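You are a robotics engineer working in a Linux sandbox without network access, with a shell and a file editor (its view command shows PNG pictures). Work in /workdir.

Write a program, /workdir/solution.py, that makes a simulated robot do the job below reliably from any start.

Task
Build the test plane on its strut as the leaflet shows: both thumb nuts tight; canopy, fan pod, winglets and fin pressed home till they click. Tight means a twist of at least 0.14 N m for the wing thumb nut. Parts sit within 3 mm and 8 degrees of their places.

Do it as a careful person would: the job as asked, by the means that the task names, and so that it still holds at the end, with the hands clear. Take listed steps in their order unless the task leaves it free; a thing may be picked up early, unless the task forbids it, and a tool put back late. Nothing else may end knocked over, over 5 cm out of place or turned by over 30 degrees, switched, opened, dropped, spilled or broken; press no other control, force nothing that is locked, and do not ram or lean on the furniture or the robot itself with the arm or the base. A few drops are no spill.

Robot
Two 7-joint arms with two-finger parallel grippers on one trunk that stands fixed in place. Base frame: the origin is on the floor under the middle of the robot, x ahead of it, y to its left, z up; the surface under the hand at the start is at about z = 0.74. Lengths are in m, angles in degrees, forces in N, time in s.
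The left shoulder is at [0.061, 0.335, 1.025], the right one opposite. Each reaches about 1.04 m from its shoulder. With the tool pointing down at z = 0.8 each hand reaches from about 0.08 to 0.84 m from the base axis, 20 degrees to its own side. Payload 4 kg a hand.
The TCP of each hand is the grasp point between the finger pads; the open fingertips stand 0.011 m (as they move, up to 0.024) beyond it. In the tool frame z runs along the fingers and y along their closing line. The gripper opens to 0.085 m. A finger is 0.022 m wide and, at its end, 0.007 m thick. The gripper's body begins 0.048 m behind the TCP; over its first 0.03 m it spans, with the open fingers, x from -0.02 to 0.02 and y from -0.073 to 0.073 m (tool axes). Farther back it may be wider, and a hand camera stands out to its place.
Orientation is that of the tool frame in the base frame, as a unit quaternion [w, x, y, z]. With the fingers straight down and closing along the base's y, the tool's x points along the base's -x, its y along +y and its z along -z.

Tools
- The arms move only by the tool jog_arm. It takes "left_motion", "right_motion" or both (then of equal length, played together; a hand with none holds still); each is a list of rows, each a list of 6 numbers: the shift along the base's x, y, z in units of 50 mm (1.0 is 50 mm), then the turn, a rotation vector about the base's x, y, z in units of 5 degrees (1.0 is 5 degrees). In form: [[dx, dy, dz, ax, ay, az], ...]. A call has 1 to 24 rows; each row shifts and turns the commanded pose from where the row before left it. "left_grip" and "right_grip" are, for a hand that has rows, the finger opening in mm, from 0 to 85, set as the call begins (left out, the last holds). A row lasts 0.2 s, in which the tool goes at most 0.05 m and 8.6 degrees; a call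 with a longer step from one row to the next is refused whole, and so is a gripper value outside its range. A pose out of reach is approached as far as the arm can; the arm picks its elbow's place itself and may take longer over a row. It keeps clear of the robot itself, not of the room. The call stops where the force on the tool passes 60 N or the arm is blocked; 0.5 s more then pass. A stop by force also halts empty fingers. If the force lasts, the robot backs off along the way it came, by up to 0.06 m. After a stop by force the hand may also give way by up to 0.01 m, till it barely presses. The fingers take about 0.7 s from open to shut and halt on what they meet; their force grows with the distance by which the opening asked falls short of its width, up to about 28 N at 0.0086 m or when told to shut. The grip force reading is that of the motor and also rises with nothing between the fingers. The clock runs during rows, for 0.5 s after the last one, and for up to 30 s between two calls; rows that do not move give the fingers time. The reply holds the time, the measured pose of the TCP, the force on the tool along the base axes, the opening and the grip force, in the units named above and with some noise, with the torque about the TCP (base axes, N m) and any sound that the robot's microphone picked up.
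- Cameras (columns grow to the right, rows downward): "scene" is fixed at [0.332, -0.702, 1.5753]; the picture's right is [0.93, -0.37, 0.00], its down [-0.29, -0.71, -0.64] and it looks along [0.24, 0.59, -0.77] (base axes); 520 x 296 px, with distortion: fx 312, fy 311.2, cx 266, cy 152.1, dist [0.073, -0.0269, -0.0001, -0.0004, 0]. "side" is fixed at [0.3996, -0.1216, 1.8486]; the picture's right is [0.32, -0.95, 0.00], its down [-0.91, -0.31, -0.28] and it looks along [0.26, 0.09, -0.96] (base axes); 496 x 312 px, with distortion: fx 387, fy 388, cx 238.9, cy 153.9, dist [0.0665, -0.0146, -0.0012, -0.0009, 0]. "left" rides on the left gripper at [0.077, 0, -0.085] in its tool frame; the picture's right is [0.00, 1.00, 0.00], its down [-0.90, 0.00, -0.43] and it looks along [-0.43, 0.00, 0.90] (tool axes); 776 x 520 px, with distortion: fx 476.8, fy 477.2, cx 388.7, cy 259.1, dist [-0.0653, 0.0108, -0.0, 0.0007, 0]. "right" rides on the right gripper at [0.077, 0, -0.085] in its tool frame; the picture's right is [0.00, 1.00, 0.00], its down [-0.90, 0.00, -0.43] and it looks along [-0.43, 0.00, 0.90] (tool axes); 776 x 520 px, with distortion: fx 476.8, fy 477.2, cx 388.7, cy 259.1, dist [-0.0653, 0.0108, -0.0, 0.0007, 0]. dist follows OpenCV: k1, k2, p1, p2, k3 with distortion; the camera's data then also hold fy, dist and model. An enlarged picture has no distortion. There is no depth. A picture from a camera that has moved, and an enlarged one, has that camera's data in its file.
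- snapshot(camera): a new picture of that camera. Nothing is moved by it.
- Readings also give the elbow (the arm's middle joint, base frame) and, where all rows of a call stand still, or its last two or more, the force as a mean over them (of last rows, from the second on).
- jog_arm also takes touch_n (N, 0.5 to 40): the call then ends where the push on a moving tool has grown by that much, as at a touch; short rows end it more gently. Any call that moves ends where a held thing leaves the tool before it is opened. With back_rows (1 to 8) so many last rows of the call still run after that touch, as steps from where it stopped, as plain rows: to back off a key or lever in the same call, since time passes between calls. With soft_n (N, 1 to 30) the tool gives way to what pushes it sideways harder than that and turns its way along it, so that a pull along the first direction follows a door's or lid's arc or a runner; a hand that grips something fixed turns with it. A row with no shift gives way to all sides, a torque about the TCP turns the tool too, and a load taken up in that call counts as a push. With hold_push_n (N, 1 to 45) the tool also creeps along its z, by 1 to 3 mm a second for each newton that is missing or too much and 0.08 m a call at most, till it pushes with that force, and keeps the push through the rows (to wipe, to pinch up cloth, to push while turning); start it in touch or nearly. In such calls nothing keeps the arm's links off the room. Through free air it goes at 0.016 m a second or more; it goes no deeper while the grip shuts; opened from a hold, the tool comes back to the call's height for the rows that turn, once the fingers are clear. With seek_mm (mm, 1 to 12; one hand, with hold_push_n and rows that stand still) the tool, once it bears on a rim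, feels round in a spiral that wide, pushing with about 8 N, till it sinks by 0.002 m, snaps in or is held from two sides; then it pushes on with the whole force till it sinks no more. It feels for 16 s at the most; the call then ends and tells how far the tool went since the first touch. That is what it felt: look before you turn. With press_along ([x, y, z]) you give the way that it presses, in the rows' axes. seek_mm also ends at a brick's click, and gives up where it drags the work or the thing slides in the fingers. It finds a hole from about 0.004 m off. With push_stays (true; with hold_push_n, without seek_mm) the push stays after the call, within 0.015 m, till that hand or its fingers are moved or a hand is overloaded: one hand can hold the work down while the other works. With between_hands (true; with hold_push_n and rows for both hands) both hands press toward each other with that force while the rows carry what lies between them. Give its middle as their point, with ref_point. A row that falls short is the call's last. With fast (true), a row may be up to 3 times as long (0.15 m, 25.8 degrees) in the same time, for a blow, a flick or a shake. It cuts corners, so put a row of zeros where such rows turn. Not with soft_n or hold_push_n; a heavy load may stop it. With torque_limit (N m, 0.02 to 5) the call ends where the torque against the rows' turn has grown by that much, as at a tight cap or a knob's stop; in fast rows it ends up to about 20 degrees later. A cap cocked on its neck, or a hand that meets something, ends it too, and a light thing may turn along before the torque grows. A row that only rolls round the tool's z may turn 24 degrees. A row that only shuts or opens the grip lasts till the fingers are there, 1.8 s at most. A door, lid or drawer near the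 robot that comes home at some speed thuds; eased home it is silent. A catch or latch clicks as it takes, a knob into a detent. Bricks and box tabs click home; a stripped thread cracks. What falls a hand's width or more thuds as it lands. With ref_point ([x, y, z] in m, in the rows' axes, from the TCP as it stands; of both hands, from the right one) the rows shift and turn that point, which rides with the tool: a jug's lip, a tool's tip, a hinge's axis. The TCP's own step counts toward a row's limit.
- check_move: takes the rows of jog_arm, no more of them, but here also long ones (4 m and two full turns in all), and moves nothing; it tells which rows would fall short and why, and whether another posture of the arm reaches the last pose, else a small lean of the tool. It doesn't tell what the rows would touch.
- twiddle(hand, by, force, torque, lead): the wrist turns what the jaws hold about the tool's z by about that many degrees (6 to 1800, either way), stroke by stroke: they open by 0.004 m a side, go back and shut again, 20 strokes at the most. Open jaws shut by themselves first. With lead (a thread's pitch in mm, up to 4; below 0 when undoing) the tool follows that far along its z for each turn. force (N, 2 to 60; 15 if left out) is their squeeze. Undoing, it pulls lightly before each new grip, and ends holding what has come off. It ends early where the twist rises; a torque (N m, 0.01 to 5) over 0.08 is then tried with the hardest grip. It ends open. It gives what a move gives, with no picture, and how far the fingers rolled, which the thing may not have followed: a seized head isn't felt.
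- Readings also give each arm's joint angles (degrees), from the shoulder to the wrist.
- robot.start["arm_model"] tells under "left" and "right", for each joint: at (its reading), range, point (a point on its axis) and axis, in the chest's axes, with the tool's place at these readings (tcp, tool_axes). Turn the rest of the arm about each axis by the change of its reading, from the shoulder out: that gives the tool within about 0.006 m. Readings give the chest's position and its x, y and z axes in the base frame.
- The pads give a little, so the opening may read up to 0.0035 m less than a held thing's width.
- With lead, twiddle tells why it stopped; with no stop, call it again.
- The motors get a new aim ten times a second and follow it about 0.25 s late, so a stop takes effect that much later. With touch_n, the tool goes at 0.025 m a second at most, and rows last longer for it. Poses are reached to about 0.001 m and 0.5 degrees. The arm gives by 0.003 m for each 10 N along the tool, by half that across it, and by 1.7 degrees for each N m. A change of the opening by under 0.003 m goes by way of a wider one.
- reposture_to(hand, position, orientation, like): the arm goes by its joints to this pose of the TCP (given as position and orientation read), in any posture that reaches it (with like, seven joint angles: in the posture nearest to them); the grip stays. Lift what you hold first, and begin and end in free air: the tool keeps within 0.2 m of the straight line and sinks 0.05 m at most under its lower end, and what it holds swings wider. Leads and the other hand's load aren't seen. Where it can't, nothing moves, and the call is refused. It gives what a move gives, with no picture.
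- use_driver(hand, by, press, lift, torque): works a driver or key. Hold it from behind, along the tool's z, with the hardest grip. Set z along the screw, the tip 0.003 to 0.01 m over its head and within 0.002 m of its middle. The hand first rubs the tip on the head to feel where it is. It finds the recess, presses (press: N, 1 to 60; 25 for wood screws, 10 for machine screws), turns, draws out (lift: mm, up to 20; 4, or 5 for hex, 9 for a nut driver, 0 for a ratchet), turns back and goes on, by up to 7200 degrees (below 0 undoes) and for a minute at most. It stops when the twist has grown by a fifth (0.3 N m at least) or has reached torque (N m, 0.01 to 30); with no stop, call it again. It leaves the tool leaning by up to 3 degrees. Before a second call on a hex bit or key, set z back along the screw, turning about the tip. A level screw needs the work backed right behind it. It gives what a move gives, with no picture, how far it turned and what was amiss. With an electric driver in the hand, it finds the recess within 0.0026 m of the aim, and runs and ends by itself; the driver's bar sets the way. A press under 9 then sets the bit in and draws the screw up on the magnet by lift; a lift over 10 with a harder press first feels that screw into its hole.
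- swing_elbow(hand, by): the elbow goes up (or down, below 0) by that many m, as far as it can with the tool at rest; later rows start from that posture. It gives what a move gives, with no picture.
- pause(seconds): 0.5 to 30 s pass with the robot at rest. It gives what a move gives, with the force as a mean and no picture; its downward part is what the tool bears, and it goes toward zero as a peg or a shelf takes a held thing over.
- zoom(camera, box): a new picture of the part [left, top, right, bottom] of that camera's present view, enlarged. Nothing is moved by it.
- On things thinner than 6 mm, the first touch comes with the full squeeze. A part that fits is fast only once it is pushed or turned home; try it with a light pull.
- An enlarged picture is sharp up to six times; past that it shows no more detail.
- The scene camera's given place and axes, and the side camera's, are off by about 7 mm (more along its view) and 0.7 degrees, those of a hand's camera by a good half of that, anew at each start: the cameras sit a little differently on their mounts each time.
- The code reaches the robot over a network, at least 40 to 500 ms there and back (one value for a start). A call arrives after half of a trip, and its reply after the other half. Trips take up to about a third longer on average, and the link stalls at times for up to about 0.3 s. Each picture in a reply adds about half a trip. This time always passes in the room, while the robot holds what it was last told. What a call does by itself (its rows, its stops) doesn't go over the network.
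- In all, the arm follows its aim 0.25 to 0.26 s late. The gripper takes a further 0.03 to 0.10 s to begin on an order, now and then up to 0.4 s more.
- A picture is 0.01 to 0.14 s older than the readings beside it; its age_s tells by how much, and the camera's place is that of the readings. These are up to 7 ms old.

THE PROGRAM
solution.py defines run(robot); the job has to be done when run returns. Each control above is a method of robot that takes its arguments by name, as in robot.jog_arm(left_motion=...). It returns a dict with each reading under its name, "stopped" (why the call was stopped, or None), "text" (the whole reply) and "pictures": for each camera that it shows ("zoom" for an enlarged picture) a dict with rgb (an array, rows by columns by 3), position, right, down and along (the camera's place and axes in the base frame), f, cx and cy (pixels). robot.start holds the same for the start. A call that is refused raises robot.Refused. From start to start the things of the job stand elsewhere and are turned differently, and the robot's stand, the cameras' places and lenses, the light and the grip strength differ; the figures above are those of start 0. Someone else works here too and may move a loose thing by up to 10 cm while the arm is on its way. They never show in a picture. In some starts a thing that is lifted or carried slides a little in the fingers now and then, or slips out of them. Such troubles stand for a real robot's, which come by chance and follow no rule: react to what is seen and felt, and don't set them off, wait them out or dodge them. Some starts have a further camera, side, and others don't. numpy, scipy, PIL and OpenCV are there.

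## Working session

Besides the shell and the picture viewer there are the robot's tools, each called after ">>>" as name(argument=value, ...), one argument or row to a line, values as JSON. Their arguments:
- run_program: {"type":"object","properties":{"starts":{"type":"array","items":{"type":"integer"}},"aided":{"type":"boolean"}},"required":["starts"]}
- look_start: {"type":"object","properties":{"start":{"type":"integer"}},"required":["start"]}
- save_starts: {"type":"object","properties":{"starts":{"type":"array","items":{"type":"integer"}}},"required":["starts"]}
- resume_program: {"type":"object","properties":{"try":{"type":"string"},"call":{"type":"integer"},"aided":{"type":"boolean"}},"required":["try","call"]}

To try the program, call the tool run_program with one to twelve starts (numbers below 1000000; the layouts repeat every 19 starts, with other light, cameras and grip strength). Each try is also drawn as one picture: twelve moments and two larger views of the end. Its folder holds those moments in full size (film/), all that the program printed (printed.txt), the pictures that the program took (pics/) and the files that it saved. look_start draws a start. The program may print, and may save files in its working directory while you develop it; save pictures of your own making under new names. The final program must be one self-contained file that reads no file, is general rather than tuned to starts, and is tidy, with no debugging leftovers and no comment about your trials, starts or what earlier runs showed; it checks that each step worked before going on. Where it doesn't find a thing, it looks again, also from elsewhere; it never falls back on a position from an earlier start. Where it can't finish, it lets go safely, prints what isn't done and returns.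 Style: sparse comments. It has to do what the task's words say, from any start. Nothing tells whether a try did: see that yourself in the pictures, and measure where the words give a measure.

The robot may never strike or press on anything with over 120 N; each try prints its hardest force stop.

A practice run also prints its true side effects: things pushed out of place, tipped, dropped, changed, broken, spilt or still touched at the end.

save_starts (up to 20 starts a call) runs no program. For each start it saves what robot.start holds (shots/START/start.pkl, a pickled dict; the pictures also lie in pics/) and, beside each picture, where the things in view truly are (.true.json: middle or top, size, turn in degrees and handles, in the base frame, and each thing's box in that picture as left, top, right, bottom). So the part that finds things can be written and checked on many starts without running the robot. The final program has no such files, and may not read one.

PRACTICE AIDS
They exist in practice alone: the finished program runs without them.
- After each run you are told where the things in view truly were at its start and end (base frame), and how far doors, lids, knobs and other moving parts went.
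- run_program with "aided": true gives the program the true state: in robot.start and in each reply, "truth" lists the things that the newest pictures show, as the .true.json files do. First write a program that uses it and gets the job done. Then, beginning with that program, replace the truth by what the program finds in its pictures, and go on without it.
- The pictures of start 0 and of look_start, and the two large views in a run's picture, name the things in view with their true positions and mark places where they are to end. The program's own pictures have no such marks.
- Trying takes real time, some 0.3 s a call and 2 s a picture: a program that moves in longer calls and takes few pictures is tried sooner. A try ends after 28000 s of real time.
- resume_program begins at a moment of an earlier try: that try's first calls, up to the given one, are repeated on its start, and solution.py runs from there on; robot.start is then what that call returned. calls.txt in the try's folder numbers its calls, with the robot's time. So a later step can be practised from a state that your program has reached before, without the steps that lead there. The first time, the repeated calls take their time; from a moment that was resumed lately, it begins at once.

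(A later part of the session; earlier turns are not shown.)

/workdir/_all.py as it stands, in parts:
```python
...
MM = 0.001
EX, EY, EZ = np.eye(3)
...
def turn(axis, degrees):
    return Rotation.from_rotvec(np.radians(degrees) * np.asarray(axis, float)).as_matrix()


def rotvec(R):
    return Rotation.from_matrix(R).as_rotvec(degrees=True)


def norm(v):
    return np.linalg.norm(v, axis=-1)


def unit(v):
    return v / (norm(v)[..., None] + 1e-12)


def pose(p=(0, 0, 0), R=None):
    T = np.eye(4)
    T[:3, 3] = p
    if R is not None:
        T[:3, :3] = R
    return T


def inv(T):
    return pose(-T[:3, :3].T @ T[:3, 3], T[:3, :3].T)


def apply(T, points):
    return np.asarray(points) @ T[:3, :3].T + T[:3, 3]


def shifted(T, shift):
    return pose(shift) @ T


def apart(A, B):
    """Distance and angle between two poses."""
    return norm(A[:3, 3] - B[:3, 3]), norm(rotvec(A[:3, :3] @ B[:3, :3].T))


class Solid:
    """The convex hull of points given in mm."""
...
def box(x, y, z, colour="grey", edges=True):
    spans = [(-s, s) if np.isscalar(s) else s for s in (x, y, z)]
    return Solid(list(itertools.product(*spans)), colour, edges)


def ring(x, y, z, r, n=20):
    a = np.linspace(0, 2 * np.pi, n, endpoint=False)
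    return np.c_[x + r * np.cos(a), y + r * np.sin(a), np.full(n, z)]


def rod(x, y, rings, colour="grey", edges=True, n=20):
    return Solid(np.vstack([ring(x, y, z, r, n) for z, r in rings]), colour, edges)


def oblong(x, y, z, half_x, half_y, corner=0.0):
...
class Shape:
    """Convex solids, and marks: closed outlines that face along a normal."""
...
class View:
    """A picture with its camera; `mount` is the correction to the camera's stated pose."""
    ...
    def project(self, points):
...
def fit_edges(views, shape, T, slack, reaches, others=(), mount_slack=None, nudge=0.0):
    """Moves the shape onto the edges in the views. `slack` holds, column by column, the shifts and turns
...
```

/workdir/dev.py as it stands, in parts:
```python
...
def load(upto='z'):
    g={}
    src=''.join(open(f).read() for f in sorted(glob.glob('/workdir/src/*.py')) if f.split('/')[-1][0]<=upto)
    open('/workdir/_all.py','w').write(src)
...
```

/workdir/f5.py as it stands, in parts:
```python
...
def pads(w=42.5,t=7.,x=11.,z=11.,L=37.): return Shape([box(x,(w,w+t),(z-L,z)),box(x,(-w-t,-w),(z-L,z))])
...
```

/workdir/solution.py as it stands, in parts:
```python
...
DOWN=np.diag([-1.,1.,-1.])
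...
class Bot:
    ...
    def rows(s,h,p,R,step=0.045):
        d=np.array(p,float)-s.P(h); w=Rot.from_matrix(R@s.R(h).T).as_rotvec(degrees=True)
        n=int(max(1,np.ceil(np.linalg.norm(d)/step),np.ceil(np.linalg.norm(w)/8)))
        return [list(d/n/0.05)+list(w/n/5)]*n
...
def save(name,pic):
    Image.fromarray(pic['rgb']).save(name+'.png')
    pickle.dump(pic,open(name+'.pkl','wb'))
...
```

View /workdir/pics/m.png

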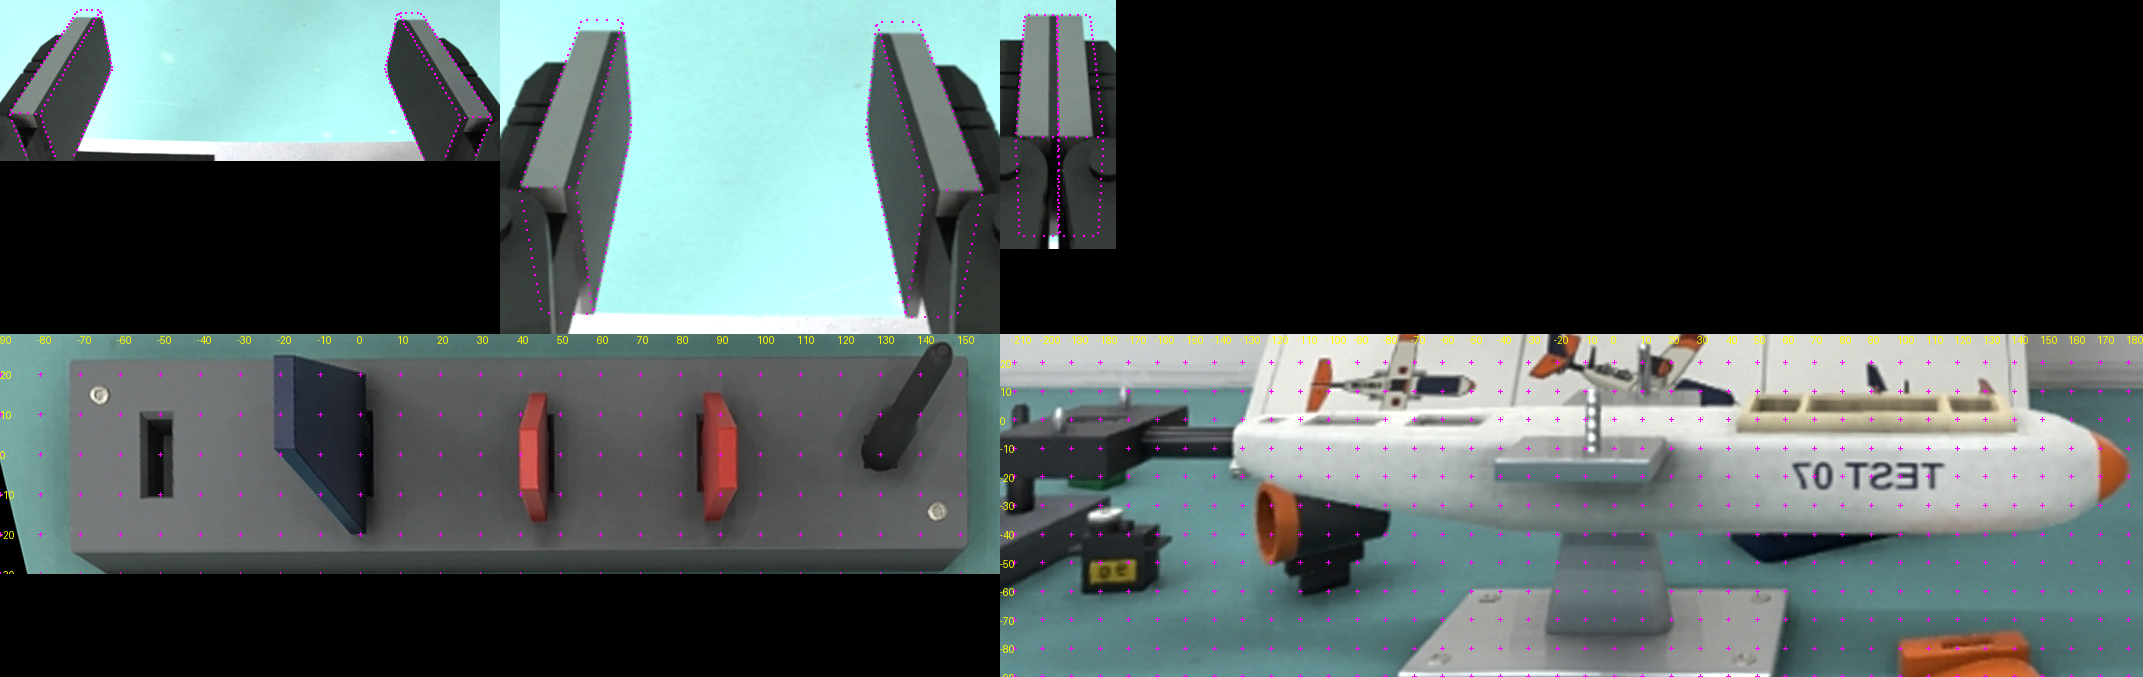

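```bash
cd /workdir; cat > src/b_shapes.py <<'E'


# ------------------------------------------------- the kit, in mm, x forward

def blade(outline, half, colour, edges=True):
    return Solid([(x, s * half, z) for x, z in outline for s in (1, -1)], colour, edges)


def tube(x0, x1, z, r, colour, edges=True):
    return Solid([(x, a, z + b) for a, b, _ in ring(0, 0, 0, r, 24) for x in (x0, x1)], colour, edges)


def brick(half_x, half_y, height, corner, colour):
    return Shape([Solid(np.vstack([oblong(0, 0, z, half_x, half_y, corner) for z in (0, height)]), colour)])


def fuselage_shape():
    def rib(x, half, top, depth):
        return [(x, s * half * w, top - depth * d) for s in (1, -1) for w, d in ((0.8, 0), (1, 0.3), (1, 0.7), (0.6, 1))]

    body = (rib(-128, 9.5, 0, 15) + rib(-90, 17, 0, 26) + rib(-35, 24, 0, 36) + rib(138, 24, 0, 36)
            + rib(166, 12, -6, 22))
    solids = [Solid(body, "white", False), Solid(rib(166, 12, -6, 22) + rib(177, 2, -15, 4), "orange", False),
              tube(-161, -128, -7, 5, "black", False), box((-200.6, -160.9), 21.9, (-13.5, 0), "black"),
              box((46.2, 139.9), 15.9, (0, 5.3), "wood"), box(60.2, 34.5, (-79, -73), "metal", False),
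              box(20, 7, (-73, -30), "metal", False)]
    for s in (1, -1):
        solids += [box(24, sorted((s * 20.9, s * 48.1)), (-6, 0.01), "metal"),
                   rod(STUD_X, s * STUD_Y, [(0, 2), (21, 2)], "metal", False, 8),
                   rod(TAIL_X, s * 16, [(0, 2), (4, 2), (8, 0.8)], "metal", False, 8)]
    holes = [(-56.35, 0, 0, 12, 6.1), (-92.4, 0, 0, 12, 6.1), (-117.5, 0, 0, 3, 3), (58.8, 0, 5.3, 7.35, 12.3),
             (93.05, 0, 5.3, 22.5, 11.8), (127.35, 0, 5.3, 7.3, 11.3), (TAIL_X, 0, 0, 10, 2.2)]
    return Shape(solids, [(oblong(*h), EZ) for h in holes], 2)


def wing_shape():
    def rib(y, front, back, thick):
        foil = (0, .3), (.03, 0), (1, 0), (1, .08), (.7, .6), (.45, .93), (.3, 1), (.15, .88), (.05, .62)
        return [(front + (back - front) * u, y, thick * v) for u, v in foil]

    root, band, tip = (25.1, -33.2, 7.9), (19.4, -28.6, 7.5), (17.3, -26.9, 7.3)
    solids = [Solid(rib(50, *root) + rib(-50, *root) + rib(112, *band) + rib(-112, *band), "white"),
              Solid(np.r_[oblong(-2.2, 0, 22.6, 20, 9, 3), oblong(-2.2, 0, 2, 21, 9.5, 3)], "white")]
    marks = [(oblong(-2.1, 0, 22.6, 10, 2.8), EZ)]
    for s in (1, -1):
        solids += [Solid(rib(s * 112, *band) + rib(s * 135.2, *tip), "orange"),
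                   box((-25.9, 16), sorted((s * 135.2, s * 147.2)), (0, 10.7), "orange")]
        marks += [(oblong(-4.1, s * 141.2, 10.7, 8.9, 2.6), EZ), (ring(0, s * STUD_Y, 9.2, 8.7), EZ),
                  (ring(0, s * STUD_Y, 9.2, 3, 12), EZ)]
    return Shape(solids, marks, 2)


def tailplane_shape():
    outline = (20.2, 22.1), (6.1, 62.3), (-18.1, 62.3), (-20.2, 22.1)
    plate = Solid([(x, s * y, z) for x, y in outline for s in (1, -1) for z in (0, 4.5)], "orange")
    return Shape([plate], [(oblong(0, 0, 4.5, 9.3, 2.2), EZ)] + [(ring(0, y, 4.5, 2.3, 12), EZ) for y in (16, -16)])


def canopy_shape():
    levels = (0, 0, 50.3, 19.2), (-0.8, 12.7, 49.5, 19.2), (-1.8, 17.2, 46.9, 17.5), (-4, 21.5, 39.2, 13)
    return Shape([Solid(np.vstack([oblong(x, 0, z, a, b, 5.4) for x, z, a, b in levels]), "navy")])


def servo_shape():
    ears = [box(x, 5.9, (15, 17.1), "black") for x in ((-16, -11.4), (11.4, 16))]
    return Shape(ears + [box(11.4, 5.9, (0, 22.4), "black"), rod(5.5, 0, [(22.4, 5.7), (28, 5.7)], "black"),
                         rod(5.5, 0, [(28, 5.7), (29.5, 5.7)], "white")], gap=1)


def rack_shape():
    return Shape([box(24, (-152, 72), (0, 17), "grey")], [(oblong(0, 50.3, 17, 10, 3.5), EZ)], 2)


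STUD_X, STUD_Y, TAIL_X = 3.8, 38.0, -180.75
DECK_HEIGHT = 79 * MM
FUSELAGE, RACK = fuselage_shape(), rack_shape()
SHAPES = {
    "nose weight": brick(7, 11, 22, 0.3, "brass"),
    "battery": brick(22, 11.5, 29.5, 1.5, "yellow"),
    "receiver": brick(7, 12, 29.6, 1.2, "green"),
    "servo": servo_shape(),
    "canopy": canopy_shape(),
    "tailplane": tailplane_shape(),
    "wing": wing_shape(),
    "thumb nut": Shape([rod(0, 0, [(3.5, 9.85), (11.6, 9.85)], "red", n=24), rod(0, 0, [(0, 6.2), (3.5, 6.2)], "red")],
                       [(ring(0, 0, 11.6, 2.9, 12), EZ)]),
    "winglet": Shape([blade([(-16, 6.3), (16, 6.3), (-7.8, 38.1), (-21.1, 38.1)], 2, "red"),
                      box(8, 2, (0, 6.3), "red")], gap=1),
    "fan pod": Shape([tube(-20, 14, 31, 15, "black"), tube(14, 21.1, 31, 15.4, "orange"),
                      box(13.7, 4.5, (10.4, 17), "black"), box(9, 2.4, (0, 10.4), "black")]),
    "aerial": Shape([rod(0, 0, [(9.6, 4.9), (24.5, 4.9), (29.3, 3.3)], "black"),
                     rod(0, 0, [(29.3, 3.3), (54, 2.9), (56, 1.8)], "black"),
                     rod(0, 0, [(0, 2.4), (9.6, 2.4)], "brass")], gap=1),
    "fin": Shape([blade([(-20, 12.4), (20, 12.4), (-6, 68.5), (-24, 68.5)], 2, "navy"),
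                  box(9, 2, (0, 12.4), "navy")], gap=1),
}


# ---------------------------------------------------------------- the hand

CAMERA_IN_TOOL = pose([0.0768, 0, -0.0843], turn(EY, -25.42) @ turn(EZ, 90))
_grippers = {}


def tip_beyond(opening):
    """How far the fingertips stand beyond the TCP (mm) at this opening (mm)."""
    return np.sqrt(57.15 ** 2 - (opening / 2 - 6) ** 2) - 32.4


def gripper(opening):
    """The hand in its tool frame; the first two solids are the pads."""
    opening = round(float(np.clip(opening, 0, 85)))
    if opening not in _grippers:
        w, tip = opening / 2, tip_beyond(opening)
        elbow = 68 + w * 0.12, -62 - w * 0.55

        def link(half, *outline):
            return [Solid([(x, s * y, z) for y, z in outline for x in (half, -half)], edges=False) for s in (1, -1)]

        pad = [(x * a, u, tip - h) for a, h in ((7, 0), (9.8, 1.2), (11, 4), (11, 37.5)) for x in (1, -1) for u in (0, 6.7)]
        solids = [Solid([(x, s * (w + u), z) for x, u, z in pad], edges=False) for s in (1, -1)]
        solids += link(13, (w + 6, tip - 6), (w + 12, tip - 6), (w + 14, tip - 12), (w + 14, tip - 40), (w + 6, tip - 40))
        solids += link(18, (w, tip - 38), (w + 14, tip - 38), (w + 32, tip - 45), (w + 33, tip - 56), elbow,
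                       (elbow[0] - 6, elbow[1] - 10), (30, -100), (5, -85), (w - 1, tip - 50))
        solids += [box(19.5, 32, (-100, -49), edges=False), rod(0, 0, [(-98, 39), (-310, 44)], edges=False, n=12),
                   Solid([(x, y, z) for x, z in ((63, -95), (89, -81), (100, -104), (73, -116), (38, -126), (38, -114))
                          for y in (21, -21)], edges=False),
                   box((-57, 82), 47, (-168, -140), edges=False), box((-56, -35), 20, (-120, -78), edges=False)]
        _grippers[opening] = Shape(solids)
    return _grippers[opening]
E
cat > src/d_hand.py <<'E'


# ------------------------------------------------------------------ motion

class Trouble(Exception):
    pass


def joint_turns(axes, angles):
    return Rotation.from_rotvec(axes * angles[:, None]).as_matrix()


class Chain:
    """One arm's kinematics."""
    WRIST = 0.3095
    STRETCH = 0.7355

    def __init__(self, start, side):
        model = start["arm_model"][side]
        chest = pose(start["chest position"], np.array(start["chest axes"]).T)
        self.zero, self.limits = np.radians(model["at"]), np.radians(model["range"])
        self.points = apply(chest, model["point"])
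        self.axes = unit(np.array(model["axis"]) @ chest[:3, :3].T)
        self.tool = chest @ pose(model["tcp"], np.array(model["tool_axes"]).T)
        self.shoulder = np.r_[self.points[0, :2], self.points[1, 2]]

    def forward(self, q):
        T, points, axes = np.eye(4), np.zeros((7, 3)), np.zeros((7, 3))
        for i, R in enumerate(joint_turns(self.axes, q - self.zero)):
            points[i], axes[i] = apply(T, self.points[i]), T[:3, :3] @ self.axes[i]
            T = T @ pose(self.points[i] - R @ self.points[i], R)
        return T @ self.tool, points, axes

    def spare(self, T):
        """By how much the arm could stretch further at this pose."""
        return self.STRETCH - norm(T[:3, 3] - self.WRIST * T[:3, 2] - self.shoulder)

    def solve(self, T):
        """Joint angles for the pose, with the elbow as high as the joints' ranges let it be."""
        if self.spare(T) < 0:
            return None
        wrist = T[:3, 3] - self.WRIST * T[:3, 2] - self.shoulder
        free = [0, 1, 3, 4, 5, 6]
        for swing in (0, 25, -25, 50, -50, 75, -75):
            q = np.array([np.arctan2(wrist[1], wrist[0]) * self.axes[0, 2], 0.7, np.radians(swing), 1.1, 0, 1.2, 0])
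            for _ in range(30):
                at, points, axes = self.forward(q)
                error = np.r_[T[:3, 3] - at[:3, 3], 0.3 * np.radians(rotvec(T[:3, :3] @ at[:3, :3].T))]
                if norm(error) < 1 * MM:
                    q = (q + np.pi) % (2 * np.pi) - np.pi
                    margin = np.radians([3, 3, 3, 0, 3, 2, 6])
                    if np.all(q > self.limits[:, 0] + margin) and np.all(q < self.limits[:, 1] - margin):
                        return q
                    break
                J = np.r_[np.cross(axes, at[:3, 3] - points).T, 0.3 * axes.T][:, free]
                step = J.T @ np.linalg.solve(J @ J.T + 2e-5 * np.eye(6), error)
                q[free] += step * min(1, 0.5 / np.abs(step[:5]).max())
                q[3] = max(q[3], self.limits[3, 0] + 0.001)
        return None


def rows_between(A, B, speed=45 * MM, spin=8.0, about=None):
    shift = B[:3, 3] - A[:3, 3]
    spun = rotvec(B[:3, :3] @ A[:3, :3].T) if about is None else about
    n = int(max(1, np.ceil(norm(shift) / speed), np.ceil(norm(spun) / spin)))
    return [[float(v) for v in np.r_[shift / n / 0.05, spun / n / 5]]] * n


STILL = [0.0] * 6


class Hand:
    """One arm with its gripper and camera. `aim` follows the commanded pose of the tool."""

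    def __init__(self, robot, side, start):
        self.robot, self.side = robot, side
        self.chain = Chain(start, side)
        self.mount = np.eye(4)
        self.take(robot.start)
        self.aim = self.at

    def take(self, reply):
        self.reply = reply
        w, x, y, z = reply[self.side + "_orientation"]
        self.at = pose(reply[self.side + "_position"], Rotation.from_quat([x, y, z, w]).as_matrix())
        self.opening = reply[self.side + "_grip_width"] / MM
        self.joints = np.radians(reply[self.side + "_joint angles"])
        self.force = np.array(reply.get(self.side + "_mean force", reply[self.side + "_ft_force"]))
        return reply

    def jog(self, rows, grip=None, **options):
        for i in range(0, len(rows), 24):
            options[self.side + "_motion"] = rows[i:i + 24]
            if grip is not None:
                options[self.side + "_grip"] = float(np.clip(grip, 0, 85))
            if self.take(self.robot.jog_arm(**options))["stopped"]:
                break
        return self.reply

    def line(self, T, speed=45 * MM, grip=None, rest=0, **options):
        """Goes straight to the pose; tells whether it got there."""
        self.jog(rows_between(self.aim, T, speed) + [STILL] * rest, grip, **options)
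        distance, angle = apart(self.at, T)
        if self.reply["stopped"] or distance > 3.5 * MM or angle > 2:
            self.aim = self.at
            return False
        self.aim = T.copy()
        if norm(self.force) < 3:
            self.aim[:3, 3] += 0.3 * (self.at - T)[:3, 3]
            self.aim[:3, :3] = turn(rotvec(self.at[:3, :3] @ T[:3, :3].T), 0.3) @ T[:3, :3]
        return True

    def grip(self, opening, rest=1):
        self.jog([STILL] * rest, opening)

    def picture(self, target=None, radius=0.0):
        """A view of the hand's camera, enlarged around the target if there is one."""
        if target is None:
            picture = self.robot.snapshot(camera=self.side)["pictures"][self.side]
        else:
            lens = View(self.lens, self.mount)
            lens.stated = self.at @ CAMERA_IN_TOOL
            half = lens.size / 2 * np.clip(radius * lens.f[0] / norm(target - lens.T[:3, 3]) / (lens.size[1] / 2), 0.25, 1)
            centre = np.clip(lens.project(target), half, lens.size - half)
            picture = self.robot.zoom(camera=self.side, box=[int(v) for v in np.r_[centre - half, centre + half]])
            picture = picture["pictures"]["zoom"]
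        view = View(picture, self.mount)
        view.tool = view.stated @ inv(CAMERA_IN_TOOL)
        view.blockers = [(gripper(self.opening), view.tool)]
        return view
E
cat > exp_lib.py <<'E'

import pickle,os
from PIL import Image
_n=[0]
def keep(view,name,**extra):
    d=dict(rgb=view.rgb,position=view.stated[:3,3],right=view.stated[:3,0],down=view.stated[:3,1],along=view.stated[:3,2],f=view.f[0],fy=view.f[1],cx=view.c[0],cy=view.c[1],dist=view.dist,mount=view.mount.copy(),**extra)
    pickle.dump(d,open(name+'.pkl','wb')); Image.fromarray(view.rgb).save(name+'.png'); return view
def desc(T): return f"{np.round(T[:3,3]*1000,1)} {np.round(Rotation.from_matrix(T[:3,:3]).as_euler('ZYX',degrees=True),1)}"
def hands(robot,s=7):
    st=pickle.load(open(f'/workdir/shots/{s}/start.pkl','rb')); TM=pickle.load(open('/workdir/f2.pkl','rb'))[1]
    H={}
    for i,h in enumerate(('left','right')):
        H[h]=Hand(robot,h,st); H[h].lens=st['pictures'][h]; H[h].mount[:]=TM[i+(2 if s==7 else 0)][1]
        H[h].F=TM[i+(2 if s==7 else 0)][0]@pose([-2.1e-3,0,0])
    return H['left'],H['right']
def say(h,tag):
    r=h.reply; ex=[l for l in r['text'].split('\n') if not l.startswith(('left_','right_','chest','t:','left j','right j'))]
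    print(tag,r['t'],desc(h.at),'d',np.round((h.at-h.aim)[:3,3]*1000,1),'F',h.force,'w',round(h.opening,1),r[h.side+'_grasp_force'],ex)
def fly(h,T,grip=None):
    if h.at[2,3]<0.93: h.line(shifted(h.aim,[-0.02 if h.chain.spare(h.aim)<0.06 else 0,0,0.04])); h.line(shifted(h.aim,[-0.06,0,max(0,0.95-h.aim[2,3])]))
    for u,bk in ((0.96,0),(0.96,0.04),(0.96,0.08),(0.96,0.12)):
        U=shifted(T,[-bk,0,max(0,u-T[2,3])]); q=h.chain.solve(U)
        if q is not None and h.chain.spare(U)>0.01: break
    x,y,z,w=Rotation.from_matrix(U[:3,:3]).as_quat()
    h.take(h.robot.reposture_to(hand=h.side,position=U[:3,3].tolist(),orientation=[w,x,y,z],like=np.degrees(q).tolist())); h.aim=U
    if not h.line(T,grip=grip,rest=1): say(h,'SHORT')
def grasp(tip,close,width,tilt=0):
    """tool in the part frame"""
    y=np.array(close,float); z=turn(y,tilt)@-EZ; R=np.array([np.cross(y,z),y,z]).T
    return pose((np.array(tip)-z*tip_beyond(width))*MM,R)
FLAT=np.array([1e-3,1e-3,3e-4,1e-3,1e-3,.02])
def look(h,shape,T,name,others=(),slack=FLAT,radius=None):
    v=keep(h.picture(apply(T,shape.middle),radius or shape.radius+0.01),name,T=T,opening=h.opening)
    f=fit_edges([v],shape,T,slack,[3,2,1.5,1,.7],others); print(' look',name,desc(f.T),'moved',desc(inv(T)@f.T),round(f.score,2),f.count); return f.T,v
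def inhand(h,shape,G,name):
    v=h.picture(apply(h.at@inv(G),shape.middle),min(0.06,shape.radius+0.012)); T=v.tool@inv(G); R=v.tool[:3,:3]; keep(v,name,T=T,opening=h.opening)
    S=np.zeros((6,6)); S[:3,:3]=R*[1e-3,4e-4,1e-3]; S[3:,3:]=R*[.005,.02,.005]
    f=fit_edges([v],shape,T,S,[3,2,1.5,1,.7]); print(' inhand',name,desc(inv(T)@f.T),round(f.score,2),f.count,np.round(f.spread[:3]*1000,2)); return inv(f.T)@v.tool
def pick(h,shape,T,G,width,name,extra=14,others=(),lift=0.04,hover=0.06):
    fly(h,shifted(T@G,[0,0,hover]),width+extra)
    T,v=look(h,shape,T,name+'_look',others)
    h.line(shifted(T@G,[0,0,0.015])); h.line(T@G,8*MM,rest=1); say(h,'at'); h.grip(0); say(h,'shut')
    G=inv(T)@h.at
    h.line(shifted(h.aim,[0,0,lift]),10*MM,rest=3); say(h,'lifted')
    return inhand(h,shape,G,name+'_held')
def truth(h,name):
    r=h.robot.zoom(camera='side',box=[0,0,496,312])
    print(' truth',[(t['centre'],t['yaw'],t['tilt'],t['foot_top_z']) for t in r['truth'] if name in t['name']] if isinstance(r['truth'],list) else r['truth'])
E
cat > e1.py <<'E'
def run(robot):
    L,R=hands(robot)
    R.line(pose([0.35,-0.5,1.05],DOWN))
    W=SHAPES['wing']; T=pose([0.6745,0.159,0.754],turn(EZ,90))
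    G=pick(L,W,T,grasp([-2,0,10],EY,18,0)@pose([0,0,0],turn(EZ,0)),18,'wing')
    print(desc(G))
    goal=L.F@pose([STUD_X*MM,0,0])
    L.line(shifted(L.aim,[0,0,0.07]))
    L.line(shifted(goal@G,[-0.01,0,0.05]),rest=1); say(L,'over')
    G=inhand(L,W,G,'wing_held2')
    L.line(shifted(goal@G,[0,0,0.026]),8*MM,rest=1); say(L,'low')
    keep(L.picture(),'wing_low')
    L.line(shifted(goal@G,[0,0,-0.002]),5*MM,touch_n=8); say(L,'down'); print(desc(inv(L.F)@L.at@inv(G)))
    L.grip(32); say(L,'open')
    L.line(shifted(L.aim,[0,0,0.05]),rest=1); say(L,'up')
    T,v=look(L,W,goal,'wing_on'); print(desc(inv(L.F)@T))
    keep(L.picture(apply(goal,[0,0,0.01]),0.035),'studs')
    truth(L,'wing')
E
cat > mk.sh <<'E'
#!/bin/bash
cd /workdir; cat src/*.py "$@" > solution.py; python3 -c "import solution"; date
E
chmod +x mk.sh; python3 - <<'E'
from dev import *
exec(open('exp_lib.py').read())
print(desc(pose(R=turn(EZ,90))@grasp([-2,0,10],EY,18,0)), (pose(R=turn(EZ,90))@grasp([-2,0,10],EY,18,0)).round(2))
E
./mk.sh exp_lib.py e1.py
```

```text
[-0.  -2.  34.7] [-90.   0. 180.] [[-0.   -1.    0.   -0.  ]
 [-1.    0.    0.   -0.  ]
 [ 0.    0.   -1.    0.03]
 [ 0.    0.    0.    1.  ]]
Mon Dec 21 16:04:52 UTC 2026
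```

```bash
cd /workdir && ls && cat mk.sh && wc -l src/*.py && cat src/a_geometry.py src/b_shapes.py
```

```text
_all.py
base.py
cal0_l.npy
cal0_r.npy
cal1.py
cal7_l.npy
cal7_r.npy
dev.py
e1.py
exp_lib.py
explore1.py
f1.pkl
f1.py
f2.pkl
f2.py
f3.py
f4.py
f5.py
kin.py
mk.sh
mont.py
pics
runs
shots
solution.py
src
start0
t1.py
t2.py
t3.py
tab.py
vw.py
#!/bin/bash
cd /workdir; cat src/*.py "$@" > solution.py; python3 -c "import solution"; date
  162 src/a_geometry.py
  130 src/b_shapes.py
  140 src/c_vision.py
  130 src/d_hand.py
  562 total
"""Builds the test plane on its strut, step by step as the leaflet shows."""
import itertools

import cv2
import numpy as np
from scipy.spatial import ConvexHull
from scipy.spatial.transform import Rotation

MM = 0.001
EX, EY, EZ = np.eye(3)
DOWN = np.diag([-1.0, 1.0, -1.0])


# ---------------------------------------------------------------- geometry

def turn(axis, degrees):
    return Rotation.from_rotvec(np.radians(degrees) * np.asarray(axis, float)).as_matrix()


def rotvec(R):
    return Rotation.from_matrix(R).as_rotvec(degrees=True)


def norm(v):
    return np.linalg.norm(v, axis=-1)


def unit(v):
    return v / (norm(v)[..., None] + 1e-12)


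def pose(p=(0, 0, 0), R=None):
    T = np.eye(4)
    T[:3, 3] = p
    if R is not None:
        T[:3, :3] = R
    return T


def inv(T):
    return pose(-T[:3, :3].T @ T[:3, 3], T[:3, :3].T)


def apply(T, points):
    return np.asarray(points) @ T[:3, :3].T + T[:3, 3]


def shifted(T, shift):
    return pose(shift) @ T


def apart(A, B):
    """Distance and angle between two poses."""
    return norm(A[:3, 3] - B[:3, 3]), norm(rotvec(A[:3, :3] @ B[:3, :3].T))


class Solid:
    """The convex hull of points given in mm."""

    def __init__(self, points, colour="grey", edges=True):
        points = np.asarray(points, float) * MM
        self.hull = ConvexHull(points)
        self.corners = points[self.hull.vertices]
        self.planes = self.hull.equations[np.unique(self.hull.equations.round(5), axis=0, return_index=True)[1]]
        self.colour, self.has_edges = colour, edges

    def edges(self):
        hull = self.hull
        for i, (face, others) in enumerate(zip(hull.simplices, hull.neighbors)):
            for k, j in enumerate(others):
                n1, n2 = hull.equations[i, :3], hull.equations[j, :3]
                if i < j and n1 @ n2 < 0.99999:
                    a, b = hull.points[np.delete(face, k)]
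                    yield a, b, n1, n2, n1 @ n2 < 0.6

    def skin(self, gap):
        points = []
        for a, b, c in self.hull.points[self.hull.simplices]:
            n = int(2 * max(norm(b - a), norm(c - a), norm(c - b)) / gap) + 1
            u, v = np.triu_indices(n + 1)
            points.append(a + np.outer(u / n, b - a) + np.outer(1 - v / n, c - a))
        return np.vstack(points)


def box(x, y, z, colour="grey", edges=True):
    spans = [(-s, s) if np.isscalar(s) else s for s in (x, y, z)]
    return Solid(list(itertools.product(*spans)), colour, edges)


def ring(x, y, z, r, n=20):
    a = np.linspace(0, 2 * np.pi, n, endpoint=False)
    return np.c_[x + r * np.cos(a), y + r * np.sin(a), np.full(n, z)]


def rod(x, y, rings, colour="grey", edges=True, n=20):
    return Solid(np.vstack([ring(x, y, z, r, n) for z, r in rings]), colour, edges)


def oblong(x, y, z, half_x, half_y, corner=0.0):
    if not corner:
        return np.array([[x + i * half_x, y + j * half_y, z] for i, j in ((1, 1), (-1, 1), (-1, -1), (1, -1))])
    points = []
    for k, centre in enumerate(oblong(x, y, z, half_x - corner, half_y - corner)):
        a = np.radians(90 * k + np.arange(0, 91, 30))
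        points.append(centre + corner * np.c_[np.cos(a), np.sin(a), 0 * a])
    return np.vstack(points)


class Shape:
    """Convex solids, and marks: closed outlines that face along a normal."""

    def __init__(self, solids, marks=(), gap=1.5):
        self.solids = solids
        lines = [e for s in solids if s.has_edges for e in s.edges()]
        for outline, normal in marks:
            outline = np.asarray(outline) * MM
            lines += [(a, b, normal, normal, True) for a, b in zip(outline, np.roll(outline, 1, 0))]
        rows = []
        for a, b, n1, n2, sharp in lines:
            n = max(1, int(norm(b - a) / (gap * MM)))
            at = a + np.outer((np.arange(n) + 0.5) / n, b - a)
            rows.append(np.c_[at, np.tile(np.r_[unit(b - a), n1, n2, sharp], (n, 1))])
        rows = np.vstack(rows) if rows else np.zeros((0, 13))
        self.at, self.along, self.n1, self.n2 = (rows[:, i:i + 3] for i in (0, 3, 6, 9))
        self.sharp = rows[:, 12] > 0
        self.corners = np.vstack([s.corners for s in solids])
        self.middle = (self.corners.min(0) + self.corners.max(0)) / 2
        self.radius = norm(self.corners - self.middle).max()
        self._skin = None

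    @property
    def skin(self):
        if self._skin is None:
            gap = 3 * MM
            points = np.vstack([s.skin(gap) for s in self.solids])
            self._skin = points[np.unique(np.floor(points / gap).astype(int), axis=0, return_index=True)[1]]
        return self._skin

    def hides(self, points, eye, grow=-0.3 * MM):
        """Which of the points are hidden from the eye (all in the shape's own frame)."""
        hidden = np.zeros(len(points), bool)
        way = eye - points
        nearest = np.clip(((self.middle - points) * way).sum(1) / (way ** 2).sum(1), 0, 1)
        near = np.flatnonzero(norm(points + nearest[:, None] * way - self.middle) < self.radius + abs(grow))
        for solid in self.solids if len(near) else ():
            height = points[near] @ solid.planes[:, :3].T + solid.planes[:, 3] - grow
            rate = way[near] @ solid.planes[:, :3].T
            t = -height / np.where(np.abs(rate) < 1e-12, 1e-12, rate)
            enter = np.where(rate < 0, t, 0).max(1)
            leave = np.where(rate >= 0, t, 1).min(1)
            hidden[near] |= np.maximum(enter, 0) < leave
        return hidden

    def gap_to(self, points):
        """Roughly how far each point lies outside the shape."""
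        return np.min([(points @ s.planes[:, :3].T + s.planes[:, 3]).max(1) for s in self.solids], axis=0)

    def seen_edges(self, eye):
        way = unit(eye - self.at)
        f1, f2 = (self.n1 * way).sum(1), (self.n2 * way).sum(1)
        keep = np.flatnonzero((f1 * f2 < 0) | (self.sharp & (f1 > 0.05) & (f2 > 0.05)))
        return keep[~self.hides(self.at[keep], eye)]


# ------------------------------------------------- the kit, in mm, x forward

def blade(outline, half, colour, edges=True):
    return Solid([(x, s * half, z) for x, z in outline for s in (1, -1)], colour, edges)


def tube(x0, x1, z, r, colour, edges=True):
    return Solid([(x, a, z + b) for a, b, _ in ring(0, 0, 0, r, 24) for x in (x0, x1)], colour, edges)


def brick(half_x, half_y, height, corner, colour):
    return Shape([Solid(np.vstack([oblong(0, 0, z, half_x, half_y, corner) for z in (0, height)]), colour)])


def fuselage_shape():
    def rib(x, half, top, depth):
        return [(x, s * half * w, top - depth * d) for s in (1, -1) for w, d in ((0.8, 0), (1, 0.3), (1, 0.7), (0.6, 1))]

    body = (rib(-128, 9.5, 0, 15) + rib(-90, 17, 0, 26) + rib(-35, 24, 0, 36) + rib(138, 24, 0, 36)
            + rib(166, 12, -6, 22))
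    solids = [Solid(body, "white", False), Solid(rib(166, 12, -6, 22) + rib(177, 2, -15, 4), "orange", False),
              tube(-161, -128, -7, 5, "black", False), box((-200.6, -160.9), 21.9, (-13.5, 0), "black"),
              box((46.2, 139.9), 15.9, (0, 5.3), "wood"), box(60.2, 34.5, (-79, -73), "metal", False),
              box(20, 7, (-73, -30), "metal", False)]
    for s in (1, -1):
        solids += [box(24, sorted((s * 20.9, s * 48.1)), (-6, 0.01), "metal"),
                   rod(STUD_X, s * STUD_Y, [(0, 2), (21, 2)], "metal", False, 8),
                   rod(TAIL_X, s * 16, [(0, 2), (4, 2), (8, 0.8)], "metal", False, 8)]
    holes = [(-56.35, 0, 0, 12, 6.1), (-92.4, 0, 0, 12, 6.1), (-117.5, 0, 0, 3, 3), (58.8, 0, 5.3, 7.35, 12.3),
             (93.05, 0, 5.3, 22.5, 11.8), (127.35, 0, 5.3, 7.3, 11.3), (TAIL_X, 0, 0, 10, 2.2)]
    return Shape(solids, [(oblong(*h), EZ) for h in holes], 2)


def wing_shape():
    def rib(y, front, back, thick):
        foil = (0, .3), (.03, 0), (1, 0), (1, .08), (.7, .6), (.45, .93), (.3, 1), (.15, .88), (.05, .62)
        return [(front + (back - front) * u, y, thick * v) for u, v in foil]

    root, band, tip = (25.1, -33.2, 7.9), (19.4, -28.6, 7.5), (17.3, -26.9, 7.3)
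    solids = [Solid(rib(50, *root) + rib(-50, *root) + rib(112, *band) + rib(-112, *band), "white"),
              Solid(np.r_[oblong(-2.2, 0, 22.6, 20, 9, 3), oblong(-2.2, 0, 2, 21, 9.5, 3)], "white")]
    marks = [(oblong(-2.1, 0, 22.6, 10, 2.8), EZ)]
    for s in (1, -1):
        solids += [Solid(rib(s * 112, *band) + rib(s * 135.2, *tip), "orange"),
                   box((-25.9, 16), sorted((s * 135.2, s * 147.2)), (0, 10.7), "orange")]
        marks += [(oblong(-4.1, s * 141.2, 10.7, 8.9, 2.6), EZ), (ring(0, s * STUD_Y, 9.2, 8.7), EZ),
                  (ring(0, s * STUD_Y, 9.2, 3, 12), EZ)]
    return Shape(solids, marks, 2)


def tailplane_shape():
    outline = (20.2, 22.1), (6.1, 62.3), (-18.1, 62.3), (-20.2, 22.1)
    plate = Solid([(x, s * y, z) for x, y in outline for s in (1, -1) for z in (0, 4.5)], "orange")
    return Shape([plate], [(oblong(0, 0, 4.5, 9.3, 2.2), EZ)] + [(ring(0, y, 4.5, 2.3, 12), EZ) for y in (16, -16)])


def canopy_shape():
    levels = (0, 0, 50.3, 19.2), (-0.8, 12.7, 49.5, 19.2), (-1.8, 17.2, 46.9, 17.5), (-4, 21.5, 39.2, 13)
    return Shape([Solid(np.vstack([oblong(x, 0, z, a, b, 5.4) for x, z, a, b in levels]), "navy")])


def servo_shape():
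    ears = [box(x, 5.9, (15, 17.1), "black") for x in ((-16, -11.4), (11.4, 16))]
    return Shape(ears + [box(11.4, 5.9, (0, 22.4), "black"), rod(5.5, 0, [(22.4, 5.7), (28, 5.7)], "black"),
                         rod(5.5, 0, [(28, 5.7), (29.5, 5.7)], "white")], gap=1)


def rack_shape():
    return Shape([box(24, (-152, 72), (0, 17), "grey")], [(oblong(0, 50.3, 17, 10, 3.5), EZ)], 2)


STUD_X, STUD_Y, TAIL_X = 3.8, 38.0, -180.75
DECK_HEIGHT = 79 * MM
FUSELAGE, RACK = fuselage_shape(), rack_shape()
SHAPES = {
    "nose weight": brick(7, 11, 22, 0.3, "brass"),
    "battery": brick(22, 11.5, 29.5, 1.5, "yellow"),
    "receiver": brick(7, 12, 29.6, 1.2, "green"),
    "servo": servo_shape(),
    "canopy": canopy_shape(),
    "tailplane": tailplane_shape(),
    "wing": wing_shape(),
    "thumb nut": Shape([rod(0, 0, [(3.5, 9.85), (11.6, 9.85)], "red", n=24), rod(0, 0, [(0, 6.2), (3.5, 6.2)], "red")],
                       [(ring(0, 0, 11.6, 2.9, 12), EZ)]),
    "winglet": Shape([blade([(-16, 6.3), (16, 6.3), (-7.8, 38.1), (-21.1, 38.1)], 2, "red"),
                      box(8, 2, (0, 6.3), "red")], gap=1),
    "fan pod": Shape([tube(-20, 14, 31, 15, "black"), tube(14, 21.1, 31, 15.4, "orange"),
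                      box(13.7, 4.5, (10.4, 17), "black"), box(9, 2.4, (0, 10.4), "black")]),
    "aerial": Shape([rod(0, 0, [(9.6, 4.9), (24.5, 4.9), (29.3, 3.3)], "black"),
                     rod(0, 0, [(29.3, 3.3), (54, 2.9), (56, 1.8)], "black"),
                     rod(0, 0, [(0, 2.4), (9.6, 2.4)], "brass")], gap=1),
    "fin": Shape([blade([(-20, 12.4), (20, 12.4), (-6, 68.5), (-24, 68.5)], 2, "navy"),
                  box(9, 2, (0, 12.4), "navy")], gap=1),
}


# ---------------------------------------------------------------- the hand

CAMERA_IN_TOOL = pose([0.0768, 0, -0.0843], turn(EY, -25.42) @ turn(EZ, 90))
_grippers = {}


def tip_beyond(opening):
    """How far the fingertips stand beyond the TCP (mm) at this opening (mm)."""
    return np.sqrt(57.15 ** 2 - (opening / 2 - 6) ** 2) - 32.4


def gripper(opening):
    """The hand in its tool frame; the first two solids are the pads."""
    opening = round(float(np.clip(opening, 0, 85)))
    if opening not in _grippers:
        w, tip = opening / 2, tip_beyond(opening)
        elbow = 68 + w * 0.12, -62 - w * 0.55

        def link(half, *outline):
            return [Solid([(x, s * y, z) for y, z in outline for x in (half, -half)], edges=False) for s in (1, -1)]

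        pad = [(x * a, u, tip - h) for a, h in ((7, 0), (9.8, 1.2), (11, 4), (11, 37.5)) for x in (1, -1) for u in (0, 6.7)]
        solids = [Solid([(x, s * (w + u), z) for x, u, z in pad], edges=False) for s in (1, -1)]
        solids += link(13, (w + 6, tip - 6), (w + 12, tip - 6), (w + 14, tip - 12), (w + 14, tip - 40), (w + 6, tip - 40))
        solids += link(18, (w, tip - 38), (w + 14, tip - 38), (w + 32, tip - 45), (w + 33, tip - 56), elbow,
                       (elbow[0] - 6, elbow[1] - 10), (30, -100), (5, -85), (w - 1, tip - 50))
        solids += [box(19.5, 32, (-100, -49), edges=False), rod(0, 0, [(-98, 39), (-310, 44)], edges=False, n=12),
                   Solid([(x, y, z) for x, z in ((63, -95), (89, -81), (100, -104), (73, -116), (38, -126), (38, -114))
                          for y in (21, -21)], edges=False),
                   box((-57, 82), 47, (-168, -140), edges=False), box((-56, -35), 20, (-120, -78), edges=False)]
        _grippers[opening] = Shape(solids)
    return _grippers[opening]
```

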